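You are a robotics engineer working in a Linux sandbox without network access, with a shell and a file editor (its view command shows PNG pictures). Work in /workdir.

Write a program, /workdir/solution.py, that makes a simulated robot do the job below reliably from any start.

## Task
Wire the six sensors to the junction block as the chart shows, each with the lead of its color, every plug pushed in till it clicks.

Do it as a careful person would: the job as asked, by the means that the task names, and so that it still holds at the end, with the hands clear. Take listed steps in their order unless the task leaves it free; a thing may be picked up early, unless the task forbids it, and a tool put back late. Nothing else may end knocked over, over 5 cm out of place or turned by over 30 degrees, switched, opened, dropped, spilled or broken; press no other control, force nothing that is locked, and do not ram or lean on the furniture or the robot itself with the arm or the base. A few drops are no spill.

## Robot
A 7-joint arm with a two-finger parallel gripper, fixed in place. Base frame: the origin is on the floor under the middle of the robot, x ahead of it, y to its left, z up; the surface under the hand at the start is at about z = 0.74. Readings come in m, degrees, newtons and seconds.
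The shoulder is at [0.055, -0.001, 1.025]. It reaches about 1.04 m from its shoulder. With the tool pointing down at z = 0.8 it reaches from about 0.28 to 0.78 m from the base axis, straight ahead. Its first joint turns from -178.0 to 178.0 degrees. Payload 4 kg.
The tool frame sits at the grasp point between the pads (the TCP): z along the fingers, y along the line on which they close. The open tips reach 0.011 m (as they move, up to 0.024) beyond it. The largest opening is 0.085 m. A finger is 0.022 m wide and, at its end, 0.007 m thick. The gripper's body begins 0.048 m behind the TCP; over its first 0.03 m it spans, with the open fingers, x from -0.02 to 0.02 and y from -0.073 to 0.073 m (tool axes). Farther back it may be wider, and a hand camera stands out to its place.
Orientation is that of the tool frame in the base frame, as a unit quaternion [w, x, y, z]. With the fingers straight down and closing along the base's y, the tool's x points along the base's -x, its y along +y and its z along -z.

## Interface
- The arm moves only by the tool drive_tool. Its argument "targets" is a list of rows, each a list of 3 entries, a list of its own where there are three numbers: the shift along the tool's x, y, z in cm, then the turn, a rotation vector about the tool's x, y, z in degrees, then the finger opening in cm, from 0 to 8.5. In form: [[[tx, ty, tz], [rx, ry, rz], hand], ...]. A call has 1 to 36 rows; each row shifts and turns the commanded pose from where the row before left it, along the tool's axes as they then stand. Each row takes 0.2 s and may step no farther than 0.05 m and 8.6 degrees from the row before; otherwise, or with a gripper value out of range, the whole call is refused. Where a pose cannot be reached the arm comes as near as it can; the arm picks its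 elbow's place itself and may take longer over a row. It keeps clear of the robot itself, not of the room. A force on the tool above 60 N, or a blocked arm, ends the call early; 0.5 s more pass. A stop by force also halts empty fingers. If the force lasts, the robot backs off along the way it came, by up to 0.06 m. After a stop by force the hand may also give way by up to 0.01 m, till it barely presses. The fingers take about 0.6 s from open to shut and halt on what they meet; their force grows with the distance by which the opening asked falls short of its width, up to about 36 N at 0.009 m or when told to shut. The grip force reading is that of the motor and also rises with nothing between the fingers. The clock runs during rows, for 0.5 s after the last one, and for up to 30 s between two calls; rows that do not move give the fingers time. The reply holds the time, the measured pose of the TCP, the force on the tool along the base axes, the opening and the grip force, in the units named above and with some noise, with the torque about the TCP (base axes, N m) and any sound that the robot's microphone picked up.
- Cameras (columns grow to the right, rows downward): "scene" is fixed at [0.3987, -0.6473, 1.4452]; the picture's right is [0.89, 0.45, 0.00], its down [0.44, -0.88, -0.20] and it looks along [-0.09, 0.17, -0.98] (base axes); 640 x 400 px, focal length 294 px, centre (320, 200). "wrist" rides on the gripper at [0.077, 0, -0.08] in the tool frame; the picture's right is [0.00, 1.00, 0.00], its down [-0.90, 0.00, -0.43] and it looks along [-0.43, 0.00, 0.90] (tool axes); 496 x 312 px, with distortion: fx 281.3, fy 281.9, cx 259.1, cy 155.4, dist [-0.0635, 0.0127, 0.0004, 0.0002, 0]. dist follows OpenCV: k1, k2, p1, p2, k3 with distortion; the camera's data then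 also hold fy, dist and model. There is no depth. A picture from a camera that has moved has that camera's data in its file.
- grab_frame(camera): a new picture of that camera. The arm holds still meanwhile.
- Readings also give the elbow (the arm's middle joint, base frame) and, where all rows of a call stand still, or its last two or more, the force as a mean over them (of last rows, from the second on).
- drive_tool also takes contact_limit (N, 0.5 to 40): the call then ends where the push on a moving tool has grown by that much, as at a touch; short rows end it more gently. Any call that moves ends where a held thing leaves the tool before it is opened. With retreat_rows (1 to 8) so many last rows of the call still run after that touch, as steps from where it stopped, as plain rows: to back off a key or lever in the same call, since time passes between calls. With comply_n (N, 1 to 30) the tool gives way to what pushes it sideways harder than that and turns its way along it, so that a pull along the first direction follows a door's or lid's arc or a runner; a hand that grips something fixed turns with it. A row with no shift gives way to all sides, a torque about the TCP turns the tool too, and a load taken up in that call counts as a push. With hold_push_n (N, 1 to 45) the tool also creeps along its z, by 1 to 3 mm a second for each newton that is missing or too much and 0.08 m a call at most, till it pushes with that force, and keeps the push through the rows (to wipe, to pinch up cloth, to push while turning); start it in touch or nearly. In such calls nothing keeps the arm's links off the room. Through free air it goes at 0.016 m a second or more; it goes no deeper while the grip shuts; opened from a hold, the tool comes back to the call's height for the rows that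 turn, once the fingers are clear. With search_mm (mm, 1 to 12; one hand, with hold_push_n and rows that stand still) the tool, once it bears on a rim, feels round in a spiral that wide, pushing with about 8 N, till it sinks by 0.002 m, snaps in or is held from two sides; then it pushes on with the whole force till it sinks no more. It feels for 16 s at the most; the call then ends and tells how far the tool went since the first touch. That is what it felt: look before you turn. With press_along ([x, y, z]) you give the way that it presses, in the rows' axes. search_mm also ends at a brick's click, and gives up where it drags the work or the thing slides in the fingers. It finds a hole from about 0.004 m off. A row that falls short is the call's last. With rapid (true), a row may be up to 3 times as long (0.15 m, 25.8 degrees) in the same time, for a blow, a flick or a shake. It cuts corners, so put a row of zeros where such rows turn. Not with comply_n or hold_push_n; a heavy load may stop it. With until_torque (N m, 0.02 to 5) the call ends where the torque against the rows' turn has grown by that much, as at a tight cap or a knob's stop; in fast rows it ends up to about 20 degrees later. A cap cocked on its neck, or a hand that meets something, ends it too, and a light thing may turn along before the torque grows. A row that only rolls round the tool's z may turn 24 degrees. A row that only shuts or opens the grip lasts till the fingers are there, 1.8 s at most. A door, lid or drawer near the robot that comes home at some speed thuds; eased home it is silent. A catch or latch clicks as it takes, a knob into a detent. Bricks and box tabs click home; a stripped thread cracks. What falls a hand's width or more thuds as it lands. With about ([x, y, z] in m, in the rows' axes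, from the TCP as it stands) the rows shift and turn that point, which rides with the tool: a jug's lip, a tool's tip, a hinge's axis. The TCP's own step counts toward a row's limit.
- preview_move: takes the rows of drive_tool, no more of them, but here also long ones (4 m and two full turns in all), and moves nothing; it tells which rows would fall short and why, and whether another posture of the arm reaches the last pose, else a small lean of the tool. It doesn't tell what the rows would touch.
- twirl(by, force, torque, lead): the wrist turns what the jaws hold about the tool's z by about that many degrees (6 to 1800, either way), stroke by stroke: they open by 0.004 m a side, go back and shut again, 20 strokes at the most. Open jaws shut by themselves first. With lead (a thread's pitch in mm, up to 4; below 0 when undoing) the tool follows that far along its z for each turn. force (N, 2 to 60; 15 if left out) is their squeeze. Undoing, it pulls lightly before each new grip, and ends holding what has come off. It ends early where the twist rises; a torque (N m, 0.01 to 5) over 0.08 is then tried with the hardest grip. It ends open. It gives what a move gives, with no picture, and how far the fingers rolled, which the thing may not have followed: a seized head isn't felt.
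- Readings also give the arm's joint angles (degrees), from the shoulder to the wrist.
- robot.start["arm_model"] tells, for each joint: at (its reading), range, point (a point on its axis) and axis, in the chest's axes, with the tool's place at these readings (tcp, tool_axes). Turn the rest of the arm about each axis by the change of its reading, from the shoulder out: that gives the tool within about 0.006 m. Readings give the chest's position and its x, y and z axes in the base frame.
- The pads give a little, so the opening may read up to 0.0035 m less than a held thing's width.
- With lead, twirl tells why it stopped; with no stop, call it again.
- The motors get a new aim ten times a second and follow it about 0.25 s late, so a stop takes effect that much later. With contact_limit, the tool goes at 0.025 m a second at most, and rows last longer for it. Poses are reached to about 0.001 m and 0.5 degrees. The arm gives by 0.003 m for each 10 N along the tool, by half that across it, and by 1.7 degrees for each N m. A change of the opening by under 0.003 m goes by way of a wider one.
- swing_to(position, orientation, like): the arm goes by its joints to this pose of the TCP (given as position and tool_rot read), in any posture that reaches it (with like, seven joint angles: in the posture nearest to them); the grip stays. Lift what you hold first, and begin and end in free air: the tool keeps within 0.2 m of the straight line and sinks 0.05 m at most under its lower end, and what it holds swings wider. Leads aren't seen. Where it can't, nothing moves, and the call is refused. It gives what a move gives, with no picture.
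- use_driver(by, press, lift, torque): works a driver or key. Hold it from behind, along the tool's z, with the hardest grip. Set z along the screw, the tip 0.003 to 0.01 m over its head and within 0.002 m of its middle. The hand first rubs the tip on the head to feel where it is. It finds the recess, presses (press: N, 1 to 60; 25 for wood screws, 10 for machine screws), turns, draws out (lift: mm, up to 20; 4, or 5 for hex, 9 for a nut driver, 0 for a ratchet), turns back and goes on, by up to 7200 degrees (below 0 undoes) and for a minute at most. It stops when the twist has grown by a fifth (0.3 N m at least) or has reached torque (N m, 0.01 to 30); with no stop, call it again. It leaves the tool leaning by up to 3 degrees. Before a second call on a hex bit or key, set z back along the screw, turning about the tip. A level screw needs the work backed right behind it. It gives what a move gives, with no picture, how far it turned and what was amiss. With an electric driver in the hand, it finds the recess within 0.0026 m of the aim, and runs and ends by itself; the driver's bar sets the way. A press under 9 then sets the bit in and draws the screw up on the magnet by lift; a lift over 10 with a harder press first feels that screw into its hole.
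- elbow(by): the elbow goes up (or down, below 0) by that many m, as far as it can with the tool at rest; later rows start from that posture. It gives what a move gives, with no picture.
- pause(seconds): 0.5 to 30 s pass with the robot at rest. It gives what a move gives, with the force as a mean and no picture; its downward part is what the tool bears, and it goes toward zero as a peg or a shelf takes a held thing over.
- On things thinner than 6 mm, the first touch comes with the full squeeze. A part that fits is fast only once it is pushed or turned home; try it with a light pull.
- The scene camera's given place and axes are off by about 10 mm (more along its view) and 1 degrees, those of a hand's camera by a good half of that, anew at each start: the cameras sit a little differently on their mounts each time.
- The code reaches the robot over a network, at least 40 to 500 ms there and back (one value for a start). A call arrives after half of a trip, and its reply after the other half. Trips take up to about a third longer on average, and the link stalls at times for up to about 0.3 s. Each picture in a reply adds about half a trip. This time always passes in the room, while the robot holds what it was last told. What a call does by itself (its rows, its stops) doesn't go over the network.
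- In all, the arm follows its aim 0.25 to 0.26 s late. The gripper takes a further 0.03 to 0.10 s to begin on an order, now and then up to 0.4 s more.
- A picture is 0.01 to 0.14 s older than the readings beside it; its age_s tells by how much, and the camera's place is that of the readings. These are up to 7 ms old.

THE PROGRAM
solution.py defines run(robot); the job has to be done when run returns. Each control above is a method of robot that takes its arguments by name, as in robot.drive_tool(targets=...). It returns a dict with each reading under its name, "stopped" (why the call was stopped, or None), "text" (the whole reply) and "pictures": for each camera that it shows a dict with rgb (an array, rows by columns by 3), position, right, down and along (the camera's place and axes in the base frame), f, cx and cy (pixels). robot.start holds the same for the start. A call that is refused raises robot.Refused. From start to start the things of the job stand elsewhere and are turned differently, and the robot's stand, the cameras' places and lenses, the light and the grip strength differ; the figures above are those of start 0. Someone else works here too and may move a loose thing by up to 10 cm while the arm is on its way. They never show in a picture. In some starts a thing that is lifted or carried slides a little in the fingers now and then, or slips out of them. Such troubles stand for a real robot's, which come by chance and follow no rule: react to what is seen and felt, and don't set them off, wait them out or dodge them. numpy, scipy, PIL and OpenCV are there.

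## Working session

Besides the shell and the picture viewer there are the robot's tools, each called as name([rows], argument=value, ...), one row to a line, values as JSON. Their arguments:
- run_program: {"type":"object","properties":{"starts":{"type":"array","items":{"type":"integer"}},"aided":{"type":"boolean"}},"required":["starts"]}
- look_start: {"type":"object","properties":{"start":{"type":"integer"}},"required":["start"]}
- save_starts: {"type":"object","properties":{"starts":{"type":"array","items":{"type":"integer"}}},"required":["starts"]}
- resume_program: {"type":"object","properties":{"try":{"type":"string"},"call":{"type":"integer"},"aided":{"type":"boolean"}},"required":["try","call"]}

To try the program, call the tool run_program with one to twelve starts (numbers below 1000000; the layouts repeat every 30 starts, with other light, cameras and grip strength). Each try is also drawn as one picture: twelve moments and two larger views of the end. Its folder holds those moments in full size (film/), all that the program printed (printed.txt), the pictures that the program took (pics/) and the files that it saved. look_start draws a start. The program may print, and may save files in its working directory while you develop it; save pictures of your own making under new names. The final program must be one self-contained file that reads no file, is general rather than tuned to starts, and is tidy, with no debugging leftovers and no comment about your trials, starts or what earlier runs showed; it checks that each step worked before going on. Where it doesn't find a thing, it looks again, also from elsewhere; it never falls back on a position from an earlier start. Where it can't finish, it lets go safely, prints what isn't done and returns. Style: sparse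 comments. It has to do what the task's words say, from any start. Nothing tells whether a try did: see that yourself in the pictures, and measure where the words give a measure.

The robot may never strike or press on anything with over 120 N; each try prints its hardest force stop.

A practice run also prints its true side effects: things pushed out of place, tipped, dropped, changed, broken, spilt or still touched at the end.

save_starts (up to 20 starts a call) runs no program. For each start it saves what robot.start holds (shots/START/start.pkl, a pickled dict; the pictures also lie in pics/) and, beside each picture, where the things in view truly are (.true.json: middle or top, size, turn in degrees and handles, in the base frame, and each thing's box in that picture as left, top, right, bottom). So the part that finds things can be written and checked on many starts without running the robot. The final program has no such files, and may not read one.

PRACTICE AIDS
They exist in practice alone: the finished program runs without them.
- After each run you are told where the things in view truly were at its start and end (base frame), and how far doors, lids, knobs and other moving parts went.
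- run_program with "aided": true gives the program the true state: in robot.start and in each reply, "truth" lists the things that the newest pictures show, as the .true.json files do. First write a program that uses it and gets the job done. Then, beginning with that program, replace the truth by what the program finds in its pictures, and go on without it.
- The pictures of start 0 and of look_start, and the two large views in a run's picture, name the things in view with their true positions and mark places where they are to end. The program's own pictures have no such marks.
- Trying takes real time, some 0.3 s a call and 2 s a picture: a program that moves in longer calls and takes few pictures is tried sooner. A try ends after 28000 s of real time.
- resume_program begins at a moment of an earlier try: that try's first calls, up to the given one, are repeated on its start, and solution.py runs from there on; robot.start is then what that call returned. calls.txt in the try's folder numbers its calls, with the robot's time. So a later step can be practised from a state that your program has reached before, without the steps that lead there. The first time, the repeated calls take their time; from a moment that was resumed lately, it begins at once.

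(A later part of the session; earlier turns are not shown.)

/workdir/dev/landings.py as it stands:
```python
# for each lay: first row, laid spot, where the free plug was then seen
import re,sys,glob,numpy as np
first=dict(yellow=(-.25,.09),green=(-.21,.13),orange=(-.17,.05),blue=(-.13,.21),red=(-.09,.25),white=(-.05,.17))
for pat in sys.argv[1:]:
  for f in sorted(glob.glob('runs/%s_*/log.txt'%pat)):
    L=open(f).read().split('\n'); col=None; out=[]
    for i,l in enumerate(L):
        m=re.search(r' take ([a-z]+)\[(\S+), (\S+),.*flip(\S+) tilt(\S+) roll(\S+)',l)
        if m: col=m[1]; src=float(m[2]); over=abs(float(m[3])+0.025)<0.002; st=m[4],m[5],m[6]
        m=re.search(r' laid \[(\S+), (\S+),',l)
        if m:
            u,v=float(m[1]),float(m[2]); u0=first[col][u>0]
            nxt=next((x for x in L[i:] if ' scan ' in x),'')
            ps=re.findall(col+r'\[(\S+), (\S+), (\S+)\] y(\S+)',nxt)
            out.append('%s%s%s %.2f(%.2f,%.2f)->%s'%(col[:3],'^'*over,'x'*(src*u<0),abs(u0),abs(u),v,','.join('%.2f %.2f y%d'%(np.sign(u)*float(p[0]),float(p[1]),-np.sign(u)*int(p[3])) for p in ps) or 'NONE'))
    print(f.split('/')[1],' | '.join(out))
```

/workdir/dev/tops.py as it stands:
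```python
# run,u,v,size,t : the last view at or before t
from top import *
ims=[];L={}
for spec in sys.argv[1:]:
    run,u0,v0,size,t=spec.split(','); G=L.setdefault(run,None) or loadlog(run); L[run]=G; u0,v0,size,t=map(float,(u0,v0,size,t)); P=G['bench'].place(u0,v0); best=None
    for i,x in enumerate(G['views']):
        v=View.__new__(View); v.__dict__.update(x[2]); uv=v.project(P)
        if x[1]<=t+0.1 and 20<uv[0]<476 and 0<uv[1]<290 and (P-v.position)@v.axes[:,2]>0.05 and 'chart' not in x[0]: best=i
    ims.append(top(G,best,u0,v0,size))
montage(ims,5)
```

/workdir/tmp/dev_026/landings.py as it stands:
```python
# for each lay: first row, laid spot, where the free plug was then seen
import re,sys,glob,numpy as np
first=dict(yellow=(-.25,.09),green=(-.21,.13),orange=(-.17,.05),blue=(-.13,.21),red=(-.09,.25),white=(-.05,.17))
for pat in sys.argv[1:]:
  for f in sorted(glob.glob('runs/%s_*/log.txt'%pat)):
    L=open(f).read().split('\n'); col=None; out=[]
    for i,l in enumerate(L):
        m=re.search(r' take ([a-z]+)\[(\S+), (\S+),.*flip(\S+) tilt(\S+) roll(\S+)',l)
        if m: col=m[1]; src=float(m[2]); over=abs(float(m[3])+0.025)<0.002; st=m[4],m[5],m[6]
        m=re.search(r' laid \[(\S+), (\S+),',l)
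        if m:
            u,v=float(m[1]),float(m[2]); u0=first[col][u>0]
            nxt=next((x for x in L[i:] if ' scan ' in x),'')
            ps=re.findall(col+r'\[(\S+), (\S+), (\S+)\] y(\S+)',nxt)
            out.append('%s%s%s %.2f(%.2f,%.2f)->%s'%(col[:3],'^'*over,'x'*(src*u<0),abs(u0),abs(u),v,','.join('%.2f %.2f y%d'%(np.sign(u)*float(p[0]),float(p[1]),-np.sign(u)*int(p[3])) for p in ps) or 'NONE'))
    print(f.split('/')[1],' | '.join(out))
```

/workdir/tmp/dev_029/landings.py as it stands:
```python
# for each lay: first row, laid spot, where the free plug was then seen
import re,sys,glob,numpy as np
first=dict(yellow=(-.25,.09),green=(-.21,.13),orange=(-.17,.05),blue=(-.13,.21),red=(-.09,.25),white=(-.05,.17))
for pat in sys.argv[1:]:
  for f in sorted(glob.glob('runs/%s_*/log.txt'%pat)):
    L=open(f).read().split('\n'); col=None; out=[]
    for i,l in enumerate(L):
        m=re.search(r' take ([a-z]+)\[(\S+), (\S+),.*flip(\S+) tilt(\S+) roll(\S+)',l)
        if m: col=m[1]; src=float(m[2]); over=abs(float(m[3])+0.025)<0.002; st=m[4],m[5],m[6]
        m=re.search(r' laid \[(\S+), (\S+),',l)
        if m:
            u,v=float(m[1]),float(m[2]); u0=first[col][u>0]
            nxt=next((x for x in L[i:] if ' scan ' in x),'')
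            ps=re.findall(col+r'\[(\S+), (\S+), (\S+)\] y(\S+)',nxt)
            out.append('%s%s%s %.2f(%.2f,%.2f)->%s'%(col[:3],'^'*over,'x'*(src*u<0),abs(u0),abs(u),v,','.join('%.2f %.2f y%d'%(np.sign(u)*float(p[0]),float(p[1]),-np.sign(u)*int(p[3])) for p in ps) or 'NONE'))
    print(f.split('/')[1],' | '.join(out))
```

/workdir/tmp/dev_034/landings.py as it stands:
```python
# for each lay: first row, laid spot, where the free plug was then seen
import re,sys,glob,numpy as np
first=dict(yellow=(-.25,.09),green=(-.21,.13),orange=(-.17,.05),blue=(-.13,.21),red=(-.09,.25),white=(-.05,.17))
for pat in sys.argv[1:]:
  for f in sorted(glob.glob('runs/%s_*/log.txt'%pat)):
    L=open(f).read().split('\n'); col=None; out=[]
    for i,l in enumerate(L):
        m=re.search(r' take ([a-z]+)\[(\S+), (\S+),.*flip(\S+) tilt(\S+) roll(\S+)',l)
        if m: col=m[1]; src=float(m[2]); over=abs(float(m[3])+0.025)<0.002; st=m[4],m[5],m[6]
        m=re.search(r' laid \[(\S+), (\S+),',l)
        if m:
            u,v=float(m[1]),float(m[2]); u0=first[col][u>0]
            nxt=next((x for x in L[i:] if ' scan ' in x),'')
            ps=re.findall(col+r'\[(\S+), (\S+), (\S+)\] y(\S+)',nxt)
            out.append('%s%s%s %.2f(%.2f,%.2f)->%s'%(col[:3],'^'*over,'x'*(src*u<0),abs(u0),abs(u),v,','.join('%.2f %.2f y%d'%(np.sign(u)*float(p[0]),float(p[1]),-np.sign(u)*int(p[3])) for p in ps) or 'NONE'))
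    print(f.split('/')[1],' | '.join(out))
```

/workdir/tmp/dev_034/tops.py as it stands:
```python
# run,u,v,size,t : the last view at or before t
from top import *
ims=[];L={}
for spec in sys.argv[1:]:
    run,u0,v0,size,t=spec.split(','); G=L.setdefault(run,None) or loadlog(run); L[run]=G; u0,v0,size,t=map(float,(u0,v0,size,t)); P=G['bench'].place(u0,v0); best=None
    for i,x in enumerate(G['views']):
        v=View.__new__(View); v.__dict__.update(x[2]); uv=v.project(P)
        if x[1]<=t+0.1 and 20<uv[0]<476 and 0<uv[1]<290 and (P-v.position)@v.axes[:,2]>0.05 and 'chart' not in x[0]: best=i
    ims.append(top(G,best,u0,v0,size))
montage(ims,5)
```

run_program(starts=[153,155,156,159,160,162,163,164,167,168,170,173])

```text
start 153: the program ran to its end; ended at 1334 s after 554 calls; force stops 0; side effects: none; picture: runs/036_start153/film.png
truly, at the start (base frame, m): yellow lead middle [0.045, -0.501, 0.743]; yellow plug middle [0.146, -0.589, 0.747], turned -141.0 degrees; yellow plug middle [0.111, -0.617, 0.747], turned -141.0 degrees; green lead middle [0.781, 0.07, 0.74]; green plug middle [0.84, -0.05, 0.747], turned -163.0 degrees; green plug middle [0.797, -0.063, 0.747], turned -163.0 degrees; orange lead middle [0.032, -0.787, 0.743]; orange plug middle [0.162, -0.818, 0.747], turned -113.0 degrees; orange plug middle [0.144, -0.86, 0.747], turned -113.0 degrees; blue lead middle [0.582, -0.115, 0.743]; blue plug middle [0.675, -0.211, 0.747], turned -146.0 degrees; blue plug middle [0.638, -0.237, 0.747], turned -146.0 degrees; red lead middle [0.656, -0.006, 0.743]; red plug middle [0.75, -0.101, 0.747], turned -145.0 degrees; red plug middle [0.713, -0.127, 0.747], turned -145.0 degrees; white lead middle [0.05, -0.617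, 0.743]
truly, at the end (base frame, m): yellow lead middle [0.321, -0.208, 0.771]; yellow plug middle [0.259, -0.386, 0.781], turned -135.0 degrees; yellow plug middle [0.499, -0.146, 0.781], turned -135.0 degrees; green lead middle [0.292, -0.237, 0.762]; green plug middle [0.231, -0.414, 0.781], turned -136.0 degrees; green plug middle [0.471, -0.175, 0.78], turned -134.0 degrees; orange lead middle [0.294, -0.21, 0.764]; orange plug middle [0.443, -0.203, 0.78], turned -134.0 degrees; orange plug middle [0.287, -0.357, 0.781], turned 86.0 degrees; blue lead middle [0.233, -0.291, 0.773]; blue plug middle [0.174, -0.471, 0.781], turned -135.0 degrees; blue plug middle [0.414, -0.231, 0.781], turned -135.0 degrees; red lead middle [0.208, -0.32, 0.768]; red plug middle [0.146, -0.499, 0.781], turned -136.0 degrees; red plug middle [0.386, -0.259, 0.781], turned -134.0 degrees; white lead middle [0.209, -0.295, 0.76]
All six sensors are wired.
cpu 89 views 88 1330.0  ['477:setdown', '954:search blue', '965:over blue']

start 155: the program ran to its end; ended at 1795 s after 670 calls; force stops 0; side effects: none; picture: runs/036_start155/film.png
truly, at the start (base frame, m): yellow lead middle [0.205, -0.543, 0.743]; yellow plug middle [0.328, -0.556, 0.747], turned -150.0 degrees; yellow plug middle [0.289, -0.579, 0.747], turned -150.0 degrees; green lead middle [0.694, 0.135, 0.743]; green plug middle [0.798, 0.05, 0.747], turned -139.0 degrees; green plug middle [0.764, 0.02, 0.747], turned -139.0 degrees; orange lead middle [0.098, -0.754, 0.743]; orange plug middle [0.212, -0.827, 0.747], turned -136.0 degrees; orange plug middle [0.18, -0.858, 0.747], turned -136.0 degrees; blue lead middle [0.652, -0.145, 0.751]; blue plug middle [0.772,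 -0.198, 0.747], turned -120.0 degrees; blue plug middle [0.749, -0.237, 0.747], turned -120.0 degrees; red lead middle [0.697, -0.044, 0.743]; red plug middle [0.814, -0.109, 0.747], turned -129.0 degrees; red plug middle [0.786, -0.145, 0.747], turned -129.0 degrees; white lead middle [0.015, -0.586, 0.743]
truly, at the end (base frame, m): yellow lead middle [0.365, -0.19, 0.765]; yellow plug middle [0.295, -0.351, 0.781], turned -136.0 degrees; yellow plug middle [0.534, -0.111, 0.781], turned -134.0 degrees; green lead middle [0.328, -0.204, 0.761]; green plug middle [0.266, -0.379, 0.781], turned -136.0 degrees; green plug middle [0.506, -0.139, 0.78], turned -134.0 degrees; orange lead middle [0.328, -0.171, 0.769]; orange plug middle [0.323, -0.322, 0.781], turned -135.0 degrees; orange plug middle [0.478, -0.167, 0.781], turned -135.0 degrees; blue lead middle [0.265, -0.254, 0.77]; blue plug middle [0.21, -0.436, 0.781], turned -136.0 degrees; blue plug middle [0.45, -0.195, 0.781], turned -135.0 degrees; red lead middle [0.244, -0.283, 0.767]; red plug middle [0.181, -0.464, 0.78], turned -136.0 degrees; red plug middle [0.421, -0.224, 0.781], turned -134.0 degrees; white lead middle [0.244, -0.26, 0.761]
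All six sensors are wired.
cpu 88 views 107 1790.6  ['603:search yellow', '617:over yellow', '714:search yellow', '727:over yellow', '824:search yellow', '837:over yellow', '933:search yellow', '946:over yellow', '1540:search orange']

start 156: the program ran to its end; ended at 1208 s after 509 calls; force stops 0; side effects: none; picture: runs/036_start156/film.png
truly, at the start (base frame, m): yellow lead middle [0.082, -0.529, 0.743]; yellow plug middle [0.163, -0.636, 0.747], turned -153.0 degrees; yellow plug middle [0.123, -0.657, 0.747], turned -153.0 degrees; green lead middle [0.763, -0.079, 0.743]; green plug middle [0.81, -0.19, 0.747], turned -146.0 degrees; green plug middle [0.772, -0.215, 0.747], turned -146.0 degrees; orange lead middle [-0.062, -0.658, 0.743]; orange plug middle [0.04, -0.745, 0.747], turned -140.0 degrees; orange plug middle [0.006, -0.774, 0.747], turned -140.0 degrees; blue lead middle [0.677, -0.193, 0.743]; blue plug middle [0.781, -0.279, 0.747], turned -139.0 degrees; blue plug middle [0.747, -0.308, 0.747], turned -139.0 degrees; red lead middle [0.602, -0.061, 0.743]; red plug middle [0.732, -0.095, 0.748], turned -114.0 degrees; red plug middle [0.713, -0.136, 0.747], turned -114.0 degrees; white lead middle [0.251, -0.652, 0.743]
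truly, at the end (base frame, m): yellow lead middle [0.32, -0.21, 0.765]; yellow plug middle [0.259, -0.386, 0.781], turned -136.0 degrees; yellow plug middle [0.499, -0.146, 0.78], turned -134.0 degrees; green lead middle [0.299, -0.233, 0.778]; green plug middle [0.231, -0.414, 0.781], turned -136.0 degrees; green plug middle [0.471, -0.174, 0.78], turned -134.0 degrees; orange lead middle [0.296, -0.21, 0.76]; orange plug middle [0.287, -0.357, 0.781], turned -136.0 degrees; orange plug middle [0.443, -0.203, 0.781], turned -135.0 degrees; blue lead middle [0.232, -0.29, 0.773]; blue plug middle [0.174, -0.471, 0.781], turned -136.0 degrees; blue plug middle [0.414, -0.231, 0.781], turned -134.0 degrees; red lead middle [0.21, -0.321, 0.767]; red plug middle [0.146, -0.499, 0.78], turned -136.0 degrees; red plug middle [0.386, -0.259, 0.781], turned -134.0 degrees; white lead middle [0.206, -0.293, 0.763]
All six sensors are wired.
cpu 70 views 86 1204.7  ['986:search green', '1049:carry:the lead caught or slipped']

start 159: the program ran to its end; ended at 1337 s after 559 calls; force stops 0; side effects: none; picture: runs/036_start159/film.png
truly, at the start (base frame, m): yellow lead middle [0.474, -0.412, 0.743]; yellow plug middle [0.611, -0.406, 0.747], turned -109.0 degrees; yellow plug middle [0.596, -0.448, 0.747], turned -109.0 degrees; green lead middle [0.478, 0.419, 0.743]; green plug middle [0.61, 0.441, 0.747], turned -90.0 degrees; green plug middle [0.611, 0.396, 0.747], turned -90.0 degrees; orange lead middle [0.607, -0.495, 0.743]; orange plug middle [0.741, -0.495, 0.747], turned -99.0 degrees; orange plug middle [0.734, -0.539, 0.747], turned -99.0 degrees; blue lead middle [0.549, 0.208, 0.743]; blue plug middle [0.676, 0.206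, 0.747], turned -88.0 degrees; blue plug middle [0.677, 0.161, 0.747], turned -88.0 degrees; red lead middle [0.362, 0.376, 0.743]; red plug middle [0.496, 0.37, 0.747], turned -102.0 degrees; red plug middle [0.486, 0.326, 0.747], turned -102.0 degrees; white lead middle [0.386, -0.581, 0.743]
truly, at the end (base frame, m): yellow lead middle [0.378, -0.023, 0.764]; yellow plug middle [0.456, -0.19, 0.78], turned -90.0 degrees; yellow plug middle [0.456, 0.149, 0.781], turned -89.0 degrees; green lead middle [0.376, -0.062, 0.761]; green plug middle [0.456, -0.23, 0.781], turned -90.0 degrees; green plug middle [0.456, 0.11, 0.781], turned -89.0 degrees; orange lead middle [0.353, -0.04, 0.766]; orange plug middle [0.456, -0.15, 0.78], turned -90.0 degrees; orange plug middle [0.456, 0.069, 0.78], turned -89.0 degrees; blue lead middle [0.37, -0.141, 0.774]; blue plug middle [0.456, -0.31, 0.781], turned -90.0 degrees; blue plug middle [0.456, 0.03, 0.781], turned -89.0 degrees; red lead middle [0.374, -0.179, 0.767]; red plug middle [0.456, -0.35, 0.78], turned -91.0 degrees; red plug middle [0.456, -0.01, 0.781], turned -90.0 degrees; white lead middle [0.357, -0.161, 0.76]
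All six sensors are wired.
cpu 137 views 99 1333.9  ['975:search blue', '1032:drag blue', '1061:setdown', '1063:search blue', '1116:drag blue', '1148:setdown']

start 160: the program ran to its end; ended at 1146 s after 489 calls; force stops 0; side effects: none; picture: runs/036_start160/film.png
truly, at the start (base frame, m): yellow lead middle [0.589, -0.405, 0.745]; yellow plug middle [0.722, -0.373, 0.747], turned -100.0 degrees; yellow plug middle [0.714, -0.417, 0.747], turned -100.0 degrees; green lead middle [0.425, 0.354, 0.744]; green plug middle [0.521, 0.45, 0.747], turned -53.0 degrees; green plug middle [0.546, 0.41, 0.748], turned -56.0 degrees; orange lead middle [0.42, -0.61, 0.743]; orange plug middle [0.554, -0.617, 0.747], turned -103.0 degrees; orange plug middle [0.544, -0.661, 0.747], turned -103.0 degrees; blue lead middle [0.354, 0.256, 0.743]; blue plug middle [0.487, 0.279, 0.747], turned -91.0 degrees; blue plug middle [0.485, 0.234, 0.747], turned -92.0 degrees; red lead middle [0.567, 0.339, 0.743]; red plug middle [0.7, 0.326, 0.747], turned -105.0 degrees; red plug middle [0.689, 0.282, 0.747], turned -105.0 degrees; white lead middle [0.636, -0.426, 0.743]
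truly, at the end (base frame, m): yellow lead middle [0.377, -0.021, 0.772]; yellow plug middle [0.456, -0.19, 0.781], turned -90.0 degrees; yellow plug middle [0.456, 0.149, 0.781], turned -89.0 degrees; green lead middle [0.375, -0.061, 0.764]; green plug middle [0.456, -0.23, 0.781], turned -91.0 degrees; green plug middle [0.456, 0.109, 0.781], turned -89.0 degrees; orange lead middle [0.355, -0.039, 0.759]; orange plug middle [0.456, -0.15, 0.781], turned -91.0 degrees; orange plug middle [0.456, 0.069, 0.78], turned -89.0 degrees; blue lead middle [0.371, -0.141, 0.77]; blue plug middle [0.456, -0.31, 0.781], turned -91.0 degrees; blue plug middle [0.456, 0.029, 0.781], turned -89.0 degrees; red lead middle [0.375, -0.178, 0.767]; red plug middle [0.456, -0.35, 0.78], turned -91.0 degrees; red plug middle [0.456, -0.01, 0.781], turned -90.0 degrees; white lead middle [0.348, -0.159, 0.77]
All six sensors are wired.
cpu 65 views 78 1143.0  []

start 162: the program ran to its end; ended at 1488 s after 632 calls; force stops 0; side effects: none; picture: runs/036_start162/film.png
truly, at the start (base frame, m): yellow lead middle [0.569, -0.294, 0.743]; yellow plug middle [0.698, -0.266, 0.747], turned -118.0 degrees; yellow plug middle [0.677, -0.305, 0.747], turned -118.0 degrees; green lead middle [0.463, 0.555, 0.743]; green plug middle [0.597, 0.547, 0.747], turned -103.0 degrees; green plug middle [0.587, 0.503, 0.747], turned -103.0 degrees; orange lead middle [0.514, -0.536, 0.743]; orange plug middle [0.647, -0.526, 0.747], turned -95.0 degrees; orange plug middle [0.643, -0.57, 0.747], turned -95.0 degrees; blue lead middle [0.441, 0.323, 0.743]; blue plug middle [0.566, 0.372, 0.747], turned -78.0 degrees; blue plug middle [0.575, 0.328, 0.747],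 turned -78.0 degrees; red lead middle [0.589, 0.435, 0.743]; red plug middle [0.716, 0.392, 0.747], turned -118.0 degrees; red plug middle [0.695, 0.353, 0.747], turned -118.0 degrees; white lead middle [0.486, -0.424, 0.743]
truly, at the end (base frame, m): yellow lead middle [0.383, 0.077, 0.767]; yellow plug middle [0.456, -0.09, 0.781], turned -90.0 degrees; yellow plug middle [0.456, 0.249, 0.781], turned -89.0 degrees; green lead middle [0.375, 0.039, 0.761]; green plug middle [0.456, -0.13, 0.781], turned -91.0 degrees; green plug middle [0.456, 0.209, 0.78], turned -89.0 degrees; orange lead middle [0.359, 0.06, 0.758]; orange plug middle [0.456, -0.05, 0.781], turned -90.0 degrees; orange plug middle [0.456, 0.169, 0.781], turned -89.0 degrees; blue lead middle [0.387, -0.04, 0.775]; blue plug middle [0.456, 0.129, 0.781], turned 55.0 degrees; blue plug middle [0.456, -0.209, 0.78], turned -92.0 degrees; red lead middle [0.385, -0.078, 0.775]; red plug middle [0.456, 0.09, 0.781], turned 90.0 degrees; red plug middle [0.456, -0.249, 0.78], turned -92.0 degrees; white lead middle [0.356, -0.062, 0.763]
All six sensors are wired.
cpu 136 views 112 1484.9  ['345:line_up:the plug has turned in the fingers', '370:setdown', '893:search blue', '938:drag blue', '980:setdown', '1155:search red', '1220:drag red', '1249:setdown', "1262:close_on:something is in the fingers' way"]

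start 163: the program ran to its end; ended at 2602 s after 1122 calls; force stops 0; side effects: none; picture: runs/036_start163/film.png
truly, at the start (base frame, m): yellow lead middle [0.088, -0.545, 0.743]; yellow plug middle [0.195, -0.628, 0.747], turned -140.0 degrees; yellow plug middle [0.161, -0.656, 0.747], turned -140.0 degrees; green lead middle [0.718, -0.109, 0.744]; green plug middle [0.851, -0.128, 0.747], turned -104.0 degrees; green plug middle [0.838, -0.167, 0.747], turned -112.0 degrees; orange lead middle [0.104, -0.749, 0.743]; orange plug middle [0.211, -0.817, 0.747], turned -172.0 degrees; orange plug middle [0.166, -0.824, 0.747], turned -172.0 degrees; blue lead middle [0.57, -0.129, 0.752]; blue plug middle [0.623, -0.243, 0.747], turned -154.0 degrees; blue plug middle [0.583, -0.263, 0.747], turned -154.0 degrees; red lead middle [0.661, -0.135, 0.744]; red plug middle [0.773, -0.205, 0.748], turned -132.0 degrees; red plug middle [0.752, -0.234, 0.747], turned -128.0 degrees; white lead middle [0.017, -0.601, 0.743]
truly, at the end (base frame, m): yellow lead middle [0.322, -0.211, 0.759]; yellow plug middle [0.259, -0.386, 0.78], turned -135.0 degrees; green lead middle [0.291, -0.234, 0.766]; green plug middle [0.231, -0.415, 0.78], turned -135.0 degrees; orange lead middle [0.346, -0.151, 0.75]; blue lead middle [0.244, -0.3, 0.768]; blue plug middle [0.174, -0.471, 0.78], turned -135.0 degrees; blue plug middle [0.415, -0.231, 0.78], turned -135.0 degrees; red lead middle [0.223, -0.332, 0.773]; red plug middle [0.147, -0.499, 0.78], turned 43.0 degrees; red plug middle [0.386, -0.259, 0.78], turned 45.0 degrees; white lead middle [0.33, -0.59, 0.753]; white plug middle [0.257, -0.696, 0.747], turned -105.0 degrees; white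 plug middle [0.269, -0.711, 0.747], turned -124.0 degrees; wiring chart middle [0.528, -0.593, 0.873], turned -122.0 degrees
ABORTED
cpu 330 views 198 2597.9  ['222:search orange', '235:over orange', '321:search orange', '331:over orange', '418:search orange', '429:over orange', '523:search orange', '534:over orange', '622:search orange', '632:over orange', '719:search orange', '730:over orange', '817:search orange', '830:over orange', '917:search orange', '928:over orange', '1013:search orange', '1024:over orange', '1112:search orange', '1122:over orange', '1747:search red', '1801:drag red', '1830:setdown', '1832:search white', '1901:drag white', '1936:setdown', "1947:close_on:something is in the fingers' way", '1968:search red', '2030:drag red', '2048:close_on:the fingers missed', '2080:pick_up:the plug is hemmed in', '2098:search white', '2144:drag white', '2179:setdown', '2183:search white', '2213:drag white', '2253:setdown', '2257:search red', '2326:drag red', '2357:setdown', '2535:search white', '2597:drag white']

start 164: the program ran to its end; ended at 1506 s after 638 calls; force stops 0; side effects: none; picture: runs/036_start164/film.png
truly, at the start (base frame, m): yellow lead middle [0.317, -0.56, 0.743]; yellow plug middle [0.386, -0.677, 0.747], turned -171.0 degrees; yellow plug middle [0.342, -0.683, 0.747], turned -171.0 degrees; green lead middle [0.728, -0.082, 0.746]; green plug middle [0.866, -0.081, 0.747], turned -99.0 degrees; green plug middle [0.851, -0.127, 0.748], turned -95.0 degrees; orange lead middle [0.124, -0.693, 0.743]; orange plug middle [0.232, -0.772, 0.747], turned -136.0 degrees; orange plug middle [0.2, -0.803, 0.747], turned -136.0 degrees; blue lead middle [0.645, -0.136, 0.743]; blue plug middle [0.756,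 -0.214, 0.747], turned -132.0 degrees; blue plug middle [0.728, -0.237, 0.747], turned -134.0 degrees; red lead middle [0.713, -0.068, 0.743]; red plug middle [0.816, -0.152, 0.748], turned -139.0 degrees; red plug middle [0.784, -0.182, 0.747], turned -137.0 degrees; white lead middle [0.083, -0.615, 0.744]
truly, at the end (base frame, m): yellow lead middle [0.322, -0.209, 0.765]; yellow plug middle [0.259, -0.386, 0.781], turned -136.0 degrees; yellow plug middle [0.499, -0.146, 0.78], turned -134.0 degrees; green lead middle [0.29, -0.232, 0.77]; green plug middle [0.231, -0.414, 0.78], turned -136.0 degrees; green plug middle [0.471, -0.174, 0.78], turned -134.0 degrees; orange lead middle [0.296, -0.207, 0.768]; orange plug middle [0.443, -0.203, 0.78], turned -135.0 degrees; orange plug middle [0.288, -0.358, 0.78], turned -154.0 degrees; blue lead middle [0.235, -0.291, 0.768]; blue plug middle [0.174, -0.471, 0.78], turned -136.0 degrees; blue plug middle [0.415, -0.231, 0.78], turned -135.0 degrees; red lead middle [0.209, -0.321, 0.768]; red plug middle [0.386, -0.259, 0.78], turned 45.0 degrees; red plug middle [0.146, -0.499, 0.78], turned 44.0 degrees; white lead middle [0.209, -0.294, 0.759]
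All six sensors are wired.
cpu 104 views 106 1502.6  ['661:carry:the lead caught or slipped', '954:push False []', '985:push False []', '1016:push False []', '1022:plug_in:the plug did not go in', '1046:setdown', '1227:search orange', '1252:drag orange', 'near']

start 167: the program ran to its end; ended at 1259 s after 523 calls; force stops 0; side effects: none; picture: runs/036_start167/film.png
truly, at the start (base frame, m): yellow lead middle [0.511, -0.286, 0.749]; yellow plug middle [0.617, -0.206, 0.747], turned -63.0 degrees; yellow plug middle [0.637, -0.247, 0.747], turned -63.0 degrees; green lead middle [0.489, 0.585, 0.743]; green plug middle [0.603, 0.657, 0.747], turned -67.0 degrees; green plug middle [0.62, 0.615, 0.747], turned -67.0 degrees; orange lead middle [0.597, -0.381, 0.743]; orange plug middle [0.73, -0.36, 0.747], turned -91.0 degrees; orange plug middle [0.729, -0.405, 0.747], turned -91.0 degrees; blue lead middle [0.465, 0.447, 0.744]; blue plug middle [0.597, 0.479, 0.748], turned -88.0 degrees; blue plug middle [0.599, 0.427, 0.747], turned -89.0 degrees; red lead middle [0.584, 0.47, 0.743]; red plug middle [0.719, 0.474, 0.747], turned -99.0 degrees; red plug middle [0.71, 0.429, 0.747], turned -97.0 degrees; white lead middle [0.372, -0.285, 0.743]
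truly, at the end (base frame, m): yellow lead middle [0.374, 0.179, 0.764]; yellow plug middle [0.456, 0.01, 0.781], turned -90.0 degrees; yellow plug middle [0.456, 0.349, 0.78], turned -89.0 degrees; green lead middle [0.375, 0.139, 0.76]; green plug middle [0.456, -0.03, 0.781], turned -91.0 degrees; green plug middle [0.457, 0.309, 0.78], turned -89.0 degrees; orange lead middle [0.358, 0.161, 0.761]; orange plug middle [0.456, 0.05, 0.78], turned -91.0 degrees; orange plug middle [0.456, 0.27, 0.78], turned -90.0 degrees; blue lead middle [0.376, 0.058, 0.77]; blue plug middle [0.456, -0.11, 0.78], turned -90.0 degrees; blue plug middle [0.456, 0.23, 0.78], turned -89.0 degrees; red lead middle [0.372, 0.021, 0.768]; red plug middle [0.456, -0.15, 0.78], turned -91.0 degrees; red plug middle [0.456, 0.19, 0.781], turned -90.0 degrees; white lead middle [0.35, 0.037, 0.767]
All six sensors are wired.
cpu 102 views 87 1255.2  ['991:search white', '1050:drag white', '1084:setdown']

start 168: the program ran to its end; ended at 1277 s after 512 calls; force stops 0; side effects: none; picture: runs/036_start168/film.png
truly, at the start (base frame, m): yellow lead middle [0.446, -0.375, 0.744]; yellow plug middle [0.579, -0.37, 0.747], turned -112.0 degrees; yellow plug middle [0.54, -0.403, 0.748], turned -106.0 degrees; green lead middle [0.59, 0.417, 0.743]; green plug middle [0.722, 0.389, 0.747], turned -112.0 degrees; green plug middle [0.705, 0.347, 0.747], turned -112.0 degrees; orange lead middle [0.374, -0.654, 0.743]; orange plug middle [0.496, -0.598, 0.747], turned -75.0 degrees; orange plug middle [0.507, -0.642, 0.747], turned -75.0 degrees; blue lead middle [0.369, 0.294, 0.744]; blue plug middle [0.497, 0.335, 0.747], turned -81.0 degrees; blue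 plug middle [0.504, 0.291, 0.748], turned -84.0 degrees; red lead middle [0.501, 0.28, 0.743]; red plug middle [0.634, 0.303, 0.747], turned -90.0 degrees; red plug middle [0.633, 0.258, 0.747], turned -90.0 degrees; white lead middle [0.538, -0.446, 0.743]
truly, at the end (base frame, m): yellow lead middle [0.399, -0.036, 0.782]; yellow plug middle [0.456, -0.189, 0.781], turned -92.0 degrees; yellow plug middle [0.456, 0.15, 0.781], turned -89.0 degrees; green lead middle [0.376, -0.063, 0.761]; green plug middle [0.456, -0.23, 0.78], turned -90.0 degrees; green plug middle [0.456, 0.109, 0.781], turned -89.0 degrees; orange lead middle [0.357, -0.04, 0.76]; orange plug middle [0.456, -0.15, 0.781], turned -91.0 degrees; orange plug middle [0.456, 0.07, 0.78], turned -89.0 degrees; blue lead middle [0.371, -0.14, 0.772]; blue plug middle [0.456, -0.31, 0.781], turned -90.0 degrees; blue plug middle [0.456, 0.03, 0.781], turned -90.0 degrees; red lead middle [0.373, -0.182, 0.776]; red plug middle [0.456, -0.01, 0.78], turned 91.0 degrees; red plug middle [0.456, -0.35, 0.781], turned 90.0 degrees; white lead middle [0.356, -0.159, 0.761]
All six sensors are wired.
cpu 73 views 84 1275.3  ['1000:search red', '1038:drag red', 'near']

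start 170: the program ran to its end; ended at 1150 s after 487 calls; force stops 0; side effects: none; picture: runs/036_start170/film.png
truly, at the start (base frame, m): yellow lead middle [0.442, -0.42, 0.743]; yellow plug middle [0.567, -0.372, 0.747], turned -78.0 degrees; yellow plug middle [0.576, -0.416, 0.747], turned -78.0 degrees; green lead middle [0.607, 0.486, 0.743]; green plug middle [0.737, 0.519, 0.747], turned -85.0 degrees; green plug middle [0.741, 0.474, 0.747], turned -85.0 degrees; orange lead middle [0.449, -0.54, 0.743]; orange plug middle [0.579, -0.568, 0.747], turned -112.0 degrees; orange plug middle [0.563, -0.61, 0.747], turned -112.0 degrees; blue lead middle [0.641, 0.281, 0.743]; blue plug middle [0.755, 0.338, 0.747], turned -61.0 degrees; blue plug middle [0.777, 0.299, 0.747], turned -61.0 degrees; red lead middle [0.478, 0.408, 0.743]; red plug middle [0.611, 0.396, 0.747], turned -104.0 degrees; red plug middle [0.6, 0.353, 0.747], turned -104.0 degrees; white lead middle [0.669, -0.318, 0.743]
truly, at the end (base frame, m): yellow lead middle [0.424, 0.029, 0.767]; yellow plug middle [0.506, -0.14, 0.781], turned -90.0 degrees; yellow plug middle [0.506, 0.2, 0.781], turned -89.0 degrees; green lead middle [0.424, -0.011, 0.764]; green plug middle [0.506, -0.18, 0.781], turned -91.0 degrees; green plug middle [0.506, 0.159, 0.78], turned -89.0 degrees; orange lead middle [0.406, 0.009, 0.758]; orange plug middle [0.506, -0.1, 0.781], turned -91.0 degrees; orange plug middle [0.506, 0.119, 0.78], turned -89.0 degrees; blue lead middle [0.426, -0.092, 0.774]; blue plug middle [0.506, -0.26, 0.781], turned -90.0 degrees; blue plug middle [0.506, 0.079, 0.78], turned -89.0 degrees; red lead middle [0.424, -0.129, 0.766]; red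 plug middle [0.506, -0.3, 0.78], turned -91.0 degrees; red plug middle [0.506, 0.04, 0.78], turned -89.0 degrees; white lead middle [0.401, -0.112, 0.767]
All six sensors are wired.
cpu 66 views 77 1147.0  []

start 173: the program ran to its end; ended at 1167 s after 481 calls; force stops 0; side effects: none; picture: runs/036_start173/film.png
truly, at the start (base frame, m): yellow lead middle [0.206, -0.629, 0.743]; yellow plug middle [0.332, -0.673, 0.747], turned -119.0 degrees; yellow plug middle [0.311, -0.713, 0.747], turned -119.0 degrees; green lead middle [0.749, 0.171, 0.741]; green plug middle [0.801, 0.047, 0.747], turned -167.0 degrees; green plug middle [0.757, 0.037, 0.747], turned -167.0 degrees; orange lead middle [0.132, -0.691, 0.743]; orange plug middle [0.25, -0.756, 0.747], turned -128.0 degrees; orange plug middle [0.222, -0.791, 0.747], turned -128.0 degrees; blue lead middle [0.578, 0.049, 0.743]; blue plug middle [0.658, -0.059, 0.747], turned -153.0 degrees; blue plug middle [0.618, -0.079, 0.747], turned -153.0 degrees; red lead middle [0.692, -0.041, 0.743]; red plug middle [0.798, -0.096, 0.747], turned -105.0 degrees; red plug middle [0.786, -0.14, 0.747], turned -105.0 degrees; white lead middle [0.046, -0.662, 0.744]
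truly, at the end (base frame, m): yellow lead middle [0.356, -0.172, 0.769]; yellow plug middle [0.294, -0.351, 0.781], turned -135.0 degrees; yellow plug middle [0.535, -0.111, 0.78], turned -134.0 degrees; green lead middle [0.328, -0.203, 0.762]; green plug middle [0.266, -0.379, 0.781], turned -136.0 degrees; green plug middle [0.506, -0.139, 0.78], turned -134.0 degrees; orange lead middle [0.33, -0.174, 0.763]; orange plug middle [0.323, -0.322, 0.781], turned -136.0 degrees; orange plug middle [0.478, -0.167, 0.78], turned -135.0 degrees; blue lead middle [0.269, -0.255, 0.77]; blue plug middle [0.21, -0.436, 0.78], turned -135.0 degrees; blue plug middle [0.45, -0.195, 0.781], turned -135.0 degrees; red lead middle [0.248, -0.286, 0.765]; red plug middle [0.181, -0.464, 0.78], turned -136.0 degrees; red plug middle [0.422, -0.224, 0.78], turned -135.0 degrees; white lead middle [0.243, -0.261, 0.759]
All six sensors are wired.
cpu 64 views 78 1163.0  []
```

```bash
cd /workdir; python3 dev/landings.py 036 | cut -c1-700; R=036_start163; python3 dev/tops.py $R,-0.4,0.1,0.55,125 $R,0.4,0.1,0.55,125 $R,-0.38,-0.02,0.45,226 $R,-0.38,-0.02,0.45,325 $R,-0.38,-0.02,0.45,422 $R,-0.38,-0.02,0.45,527 $R,-0.38,-0.02,0.45,626 $R,-0.38,-0.02,0.45,1116 036_start155,-0.38,-0.02,0.45,608 036_start155,-0.38,-0.02,0.45,718 036_start155,-0.38,-0.02,0.45,828 036_start155,-0.38,-0.02,0.45,937 036_start155,-0.38,-0.02,0.45,1050 036_start153,0.38,-0.02,0.45,958 036_start153,0.38,-0.02,0.45,1060
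```

```text
036_start153 gre 0.21(0.39,-0.05)->0.41 -0.03 y32 | whi 0.17(0.44,-0.02)->0.44 -0.03 y50 | orax 0.17(0.39,-0.06)->0.37 -0.01 y13 | redx 0.25(0.44,-0.01)->0.46 0.02 y26 | blu 0.13(0.41,-0.02)->0.30 -0.01 y20 | blu^ 0.13(0.41,-0.03)->0.39 -0.04 y42 | yelx 0.25(0.41,-0.02)->0.43 0.00 y24
036_start155 gre 0.21(0.49,-0.04)->0.42 0.12 y14 | whi 0.17(0.42,-0.02)->0.44 0.01 y40 | yelx 0.25(0.41,-0.02)->NONE | yel^ 0.25(0.45,-0.04)->NONE | yel^ 0.25(0.44,0.01)->NONE | yel^ 0.25(0.41,-0.02)->NONE | yel^ 0.25(0.45,-0.04)->0.31 -0.03 y-12 | redx 0.25(0.41,-0.02)->0.43 -0.00 y20 | blux 0.21(0.41,-0.02)->0.40 -0.03 y32 | orax 0.17(0.41,-0.02)->0.42 -0.01 y36
036_start156 orax 0.17(0.45,-0.06)->0.45 -0.07 y56 | yelx 0.25(0.48,-0.04)->0.51 -0.04 y44 | redx 0.25(0.41,-0.02)->0.43 0.03 y17 | whi 0.17(0.41,-0.02)->0.37 0.02 y23 | blux 0.21(0.41,-0.02)->0.42 -0.02 y32 | gre 0.21(0.41,-0.02)->0.56 -0.02 y72
036_start159 gre 0.21(0.38,-0.06)->0.41 -0.02 y30 | whi 0.17(0.43,-0.03)->0.44 -0.03 y47 | yelx 0.25(0.39,-0.04)->0.41 0.00 y10 | redx 0.25(0.42,-0.03)->0.44 0.03 y18 | orax 0.17(0.41,-0.02)->0.32 -0.04 y22 | blux 0.21(0.42,0.02)->0.33 -0.02 y7
036_start160 gre 0.21(0.49,-0.05)->0.48 -0.05 y48 | orax 0.17(0.45,-0.06)->0.44 -0.08 y56 | redx 0.25(0.41,-0.02)->0.42 0.03 y14 | blux 0.21(0.41,-0.02)->0.42 0.01 y26 | yelx 0.25(0.41,-0.02)->0.38 -0.02 y10 | whi 0.17(0.41,-0.02)->0.36 0.04 y16
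036_start162 gre 0.21(0.42,-0.04)->0.43 -0.04 y37 | orax 0.17(0.42,-0.04)->0.34 0.14 y8,0.51 -0.07 y91 | ora 0.17(0.45,-0.04)->0.45 -0.04 y49 | yelx 0.25(0.43,-0.05)->0.36 -0.06 y12 | whi 0.17(0.41,-0.02)->0.40 0.00 y33 | blux 0.21(0.45,-0.04)->0.32 0.00 y17 | redx 0.25(0.42,0.02)->0.36 0.05 y2
036_start163 orax 0.17(0.45,-0.05)->NONE | ora^ 0.17(0.45,-0.04)->NONE | ora^ 0.17(0.45,-0.04)->NONE | ora^ 0.17(0.45,-0.05)->NONE | ora^ 0.17(0.45,-0.04)->NONE | ora^ 0.17(0.45,-0.04)->NONE | ora^ 0.17(0.45,-0.05)->NONE | ora^ 0.17(0.45,-0.04)->NONE | ora^ 0.17(0.45,-0.04)->NONE | ora^ 0.17(0.45,-0.05)->NONE | ora^ 0.17(0.45,-0.04)->NONE | yelx 0.25(0.46,-0.04)->0.48 -0.03 y36 | blu 0.13(0.41,-0.06)->0.43 -0.02 y58 | gre 0.21(0.44,-0.03)->0.45 -0.00 y35 | redx 0.25(0.42,0.02)->0.35 -0.04 y40
036_start164 whi 0.17(0.44,-0.04)->0.42 -0.04 y43 | blux 0.21(0.40,-0.04)->0.42 -0.01 y32 | yelx 0.25(0.38,-0.06)->0.41 -0.03 y18 | gre 0.21(0.38,-0.03)->0.41 -0.02 y29 | redx 0.25(0.41,-0.02)->0.40 0.09 y-19,0.30 0.08 y-24 | red 0.25(0.45,-0.04)->0.51 0.05 y33 | orax 0.17(0.42,0.02)->0.31 0.06 y15
036_start167 gre 0.21(0.46,-0.03)->0.47 0.02 y36 | orax 0.17(0.45,-0.04)->0.40 -0.04 y40 | yelx 0.25(0.46,-0.03)->0.49 0.01 y35 | blu 0.13(0.41,-0.04)->0.39 -0.03 y43 | redx 0.25(0.49,-0.02)->0.48 0.01 y33 | whi 0.17(0.45,-0.04)->0.42 0.02 y35
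036_start168 gre 0.21(0.49,-0.05)->0.45 -0.01 y35 | orax 0.17(0.48,-0.05)->0.46 -0.07 y56 | whi 0.17(0.41,-0.02)->0.44 0.02 y43 | yel 0.09(0.38,-0.03)->0.35 -0.02 y50 | blux 0.21(0.41,-0.02)->0.44 -0.01 y34 | red 0.09(0.38,-0.04)->0.32 -0.05 y38
036_start170 orax 0.17(0.38,-0.06)->0.40 -0.05 y41 | gre 0.21(0.38,-0.05)->0.39 0.01 y16 | redx 0.25(0.48,-0.00)->0.48 -0.01 y32 | blu 0.13(0.41,-0.02)->0.41 -0.02 y56 | yelx 0.25(0.41,-0.02)->0.45 0.02 y21 | whi 0.17(0.41,-0.02)->0.41 -0.00 y34
036_start173 gre 0.21(0.49,-0.04)->0.45 -0.07 y46 | whi 0.17(0.40,-0.05)->0.42 -0.03 y41 | redx 0.25(0.41,-0.04)->0.36 -0.02 y2 | orax 0.17(0.45,-0.01)->0.41 -0.04 y43 | blux 0.21(0.42,-0.03)->0.44 -0.02 y34 | yelx 0.25(0.41,-0.02)->0.42 -0.01 y23
```

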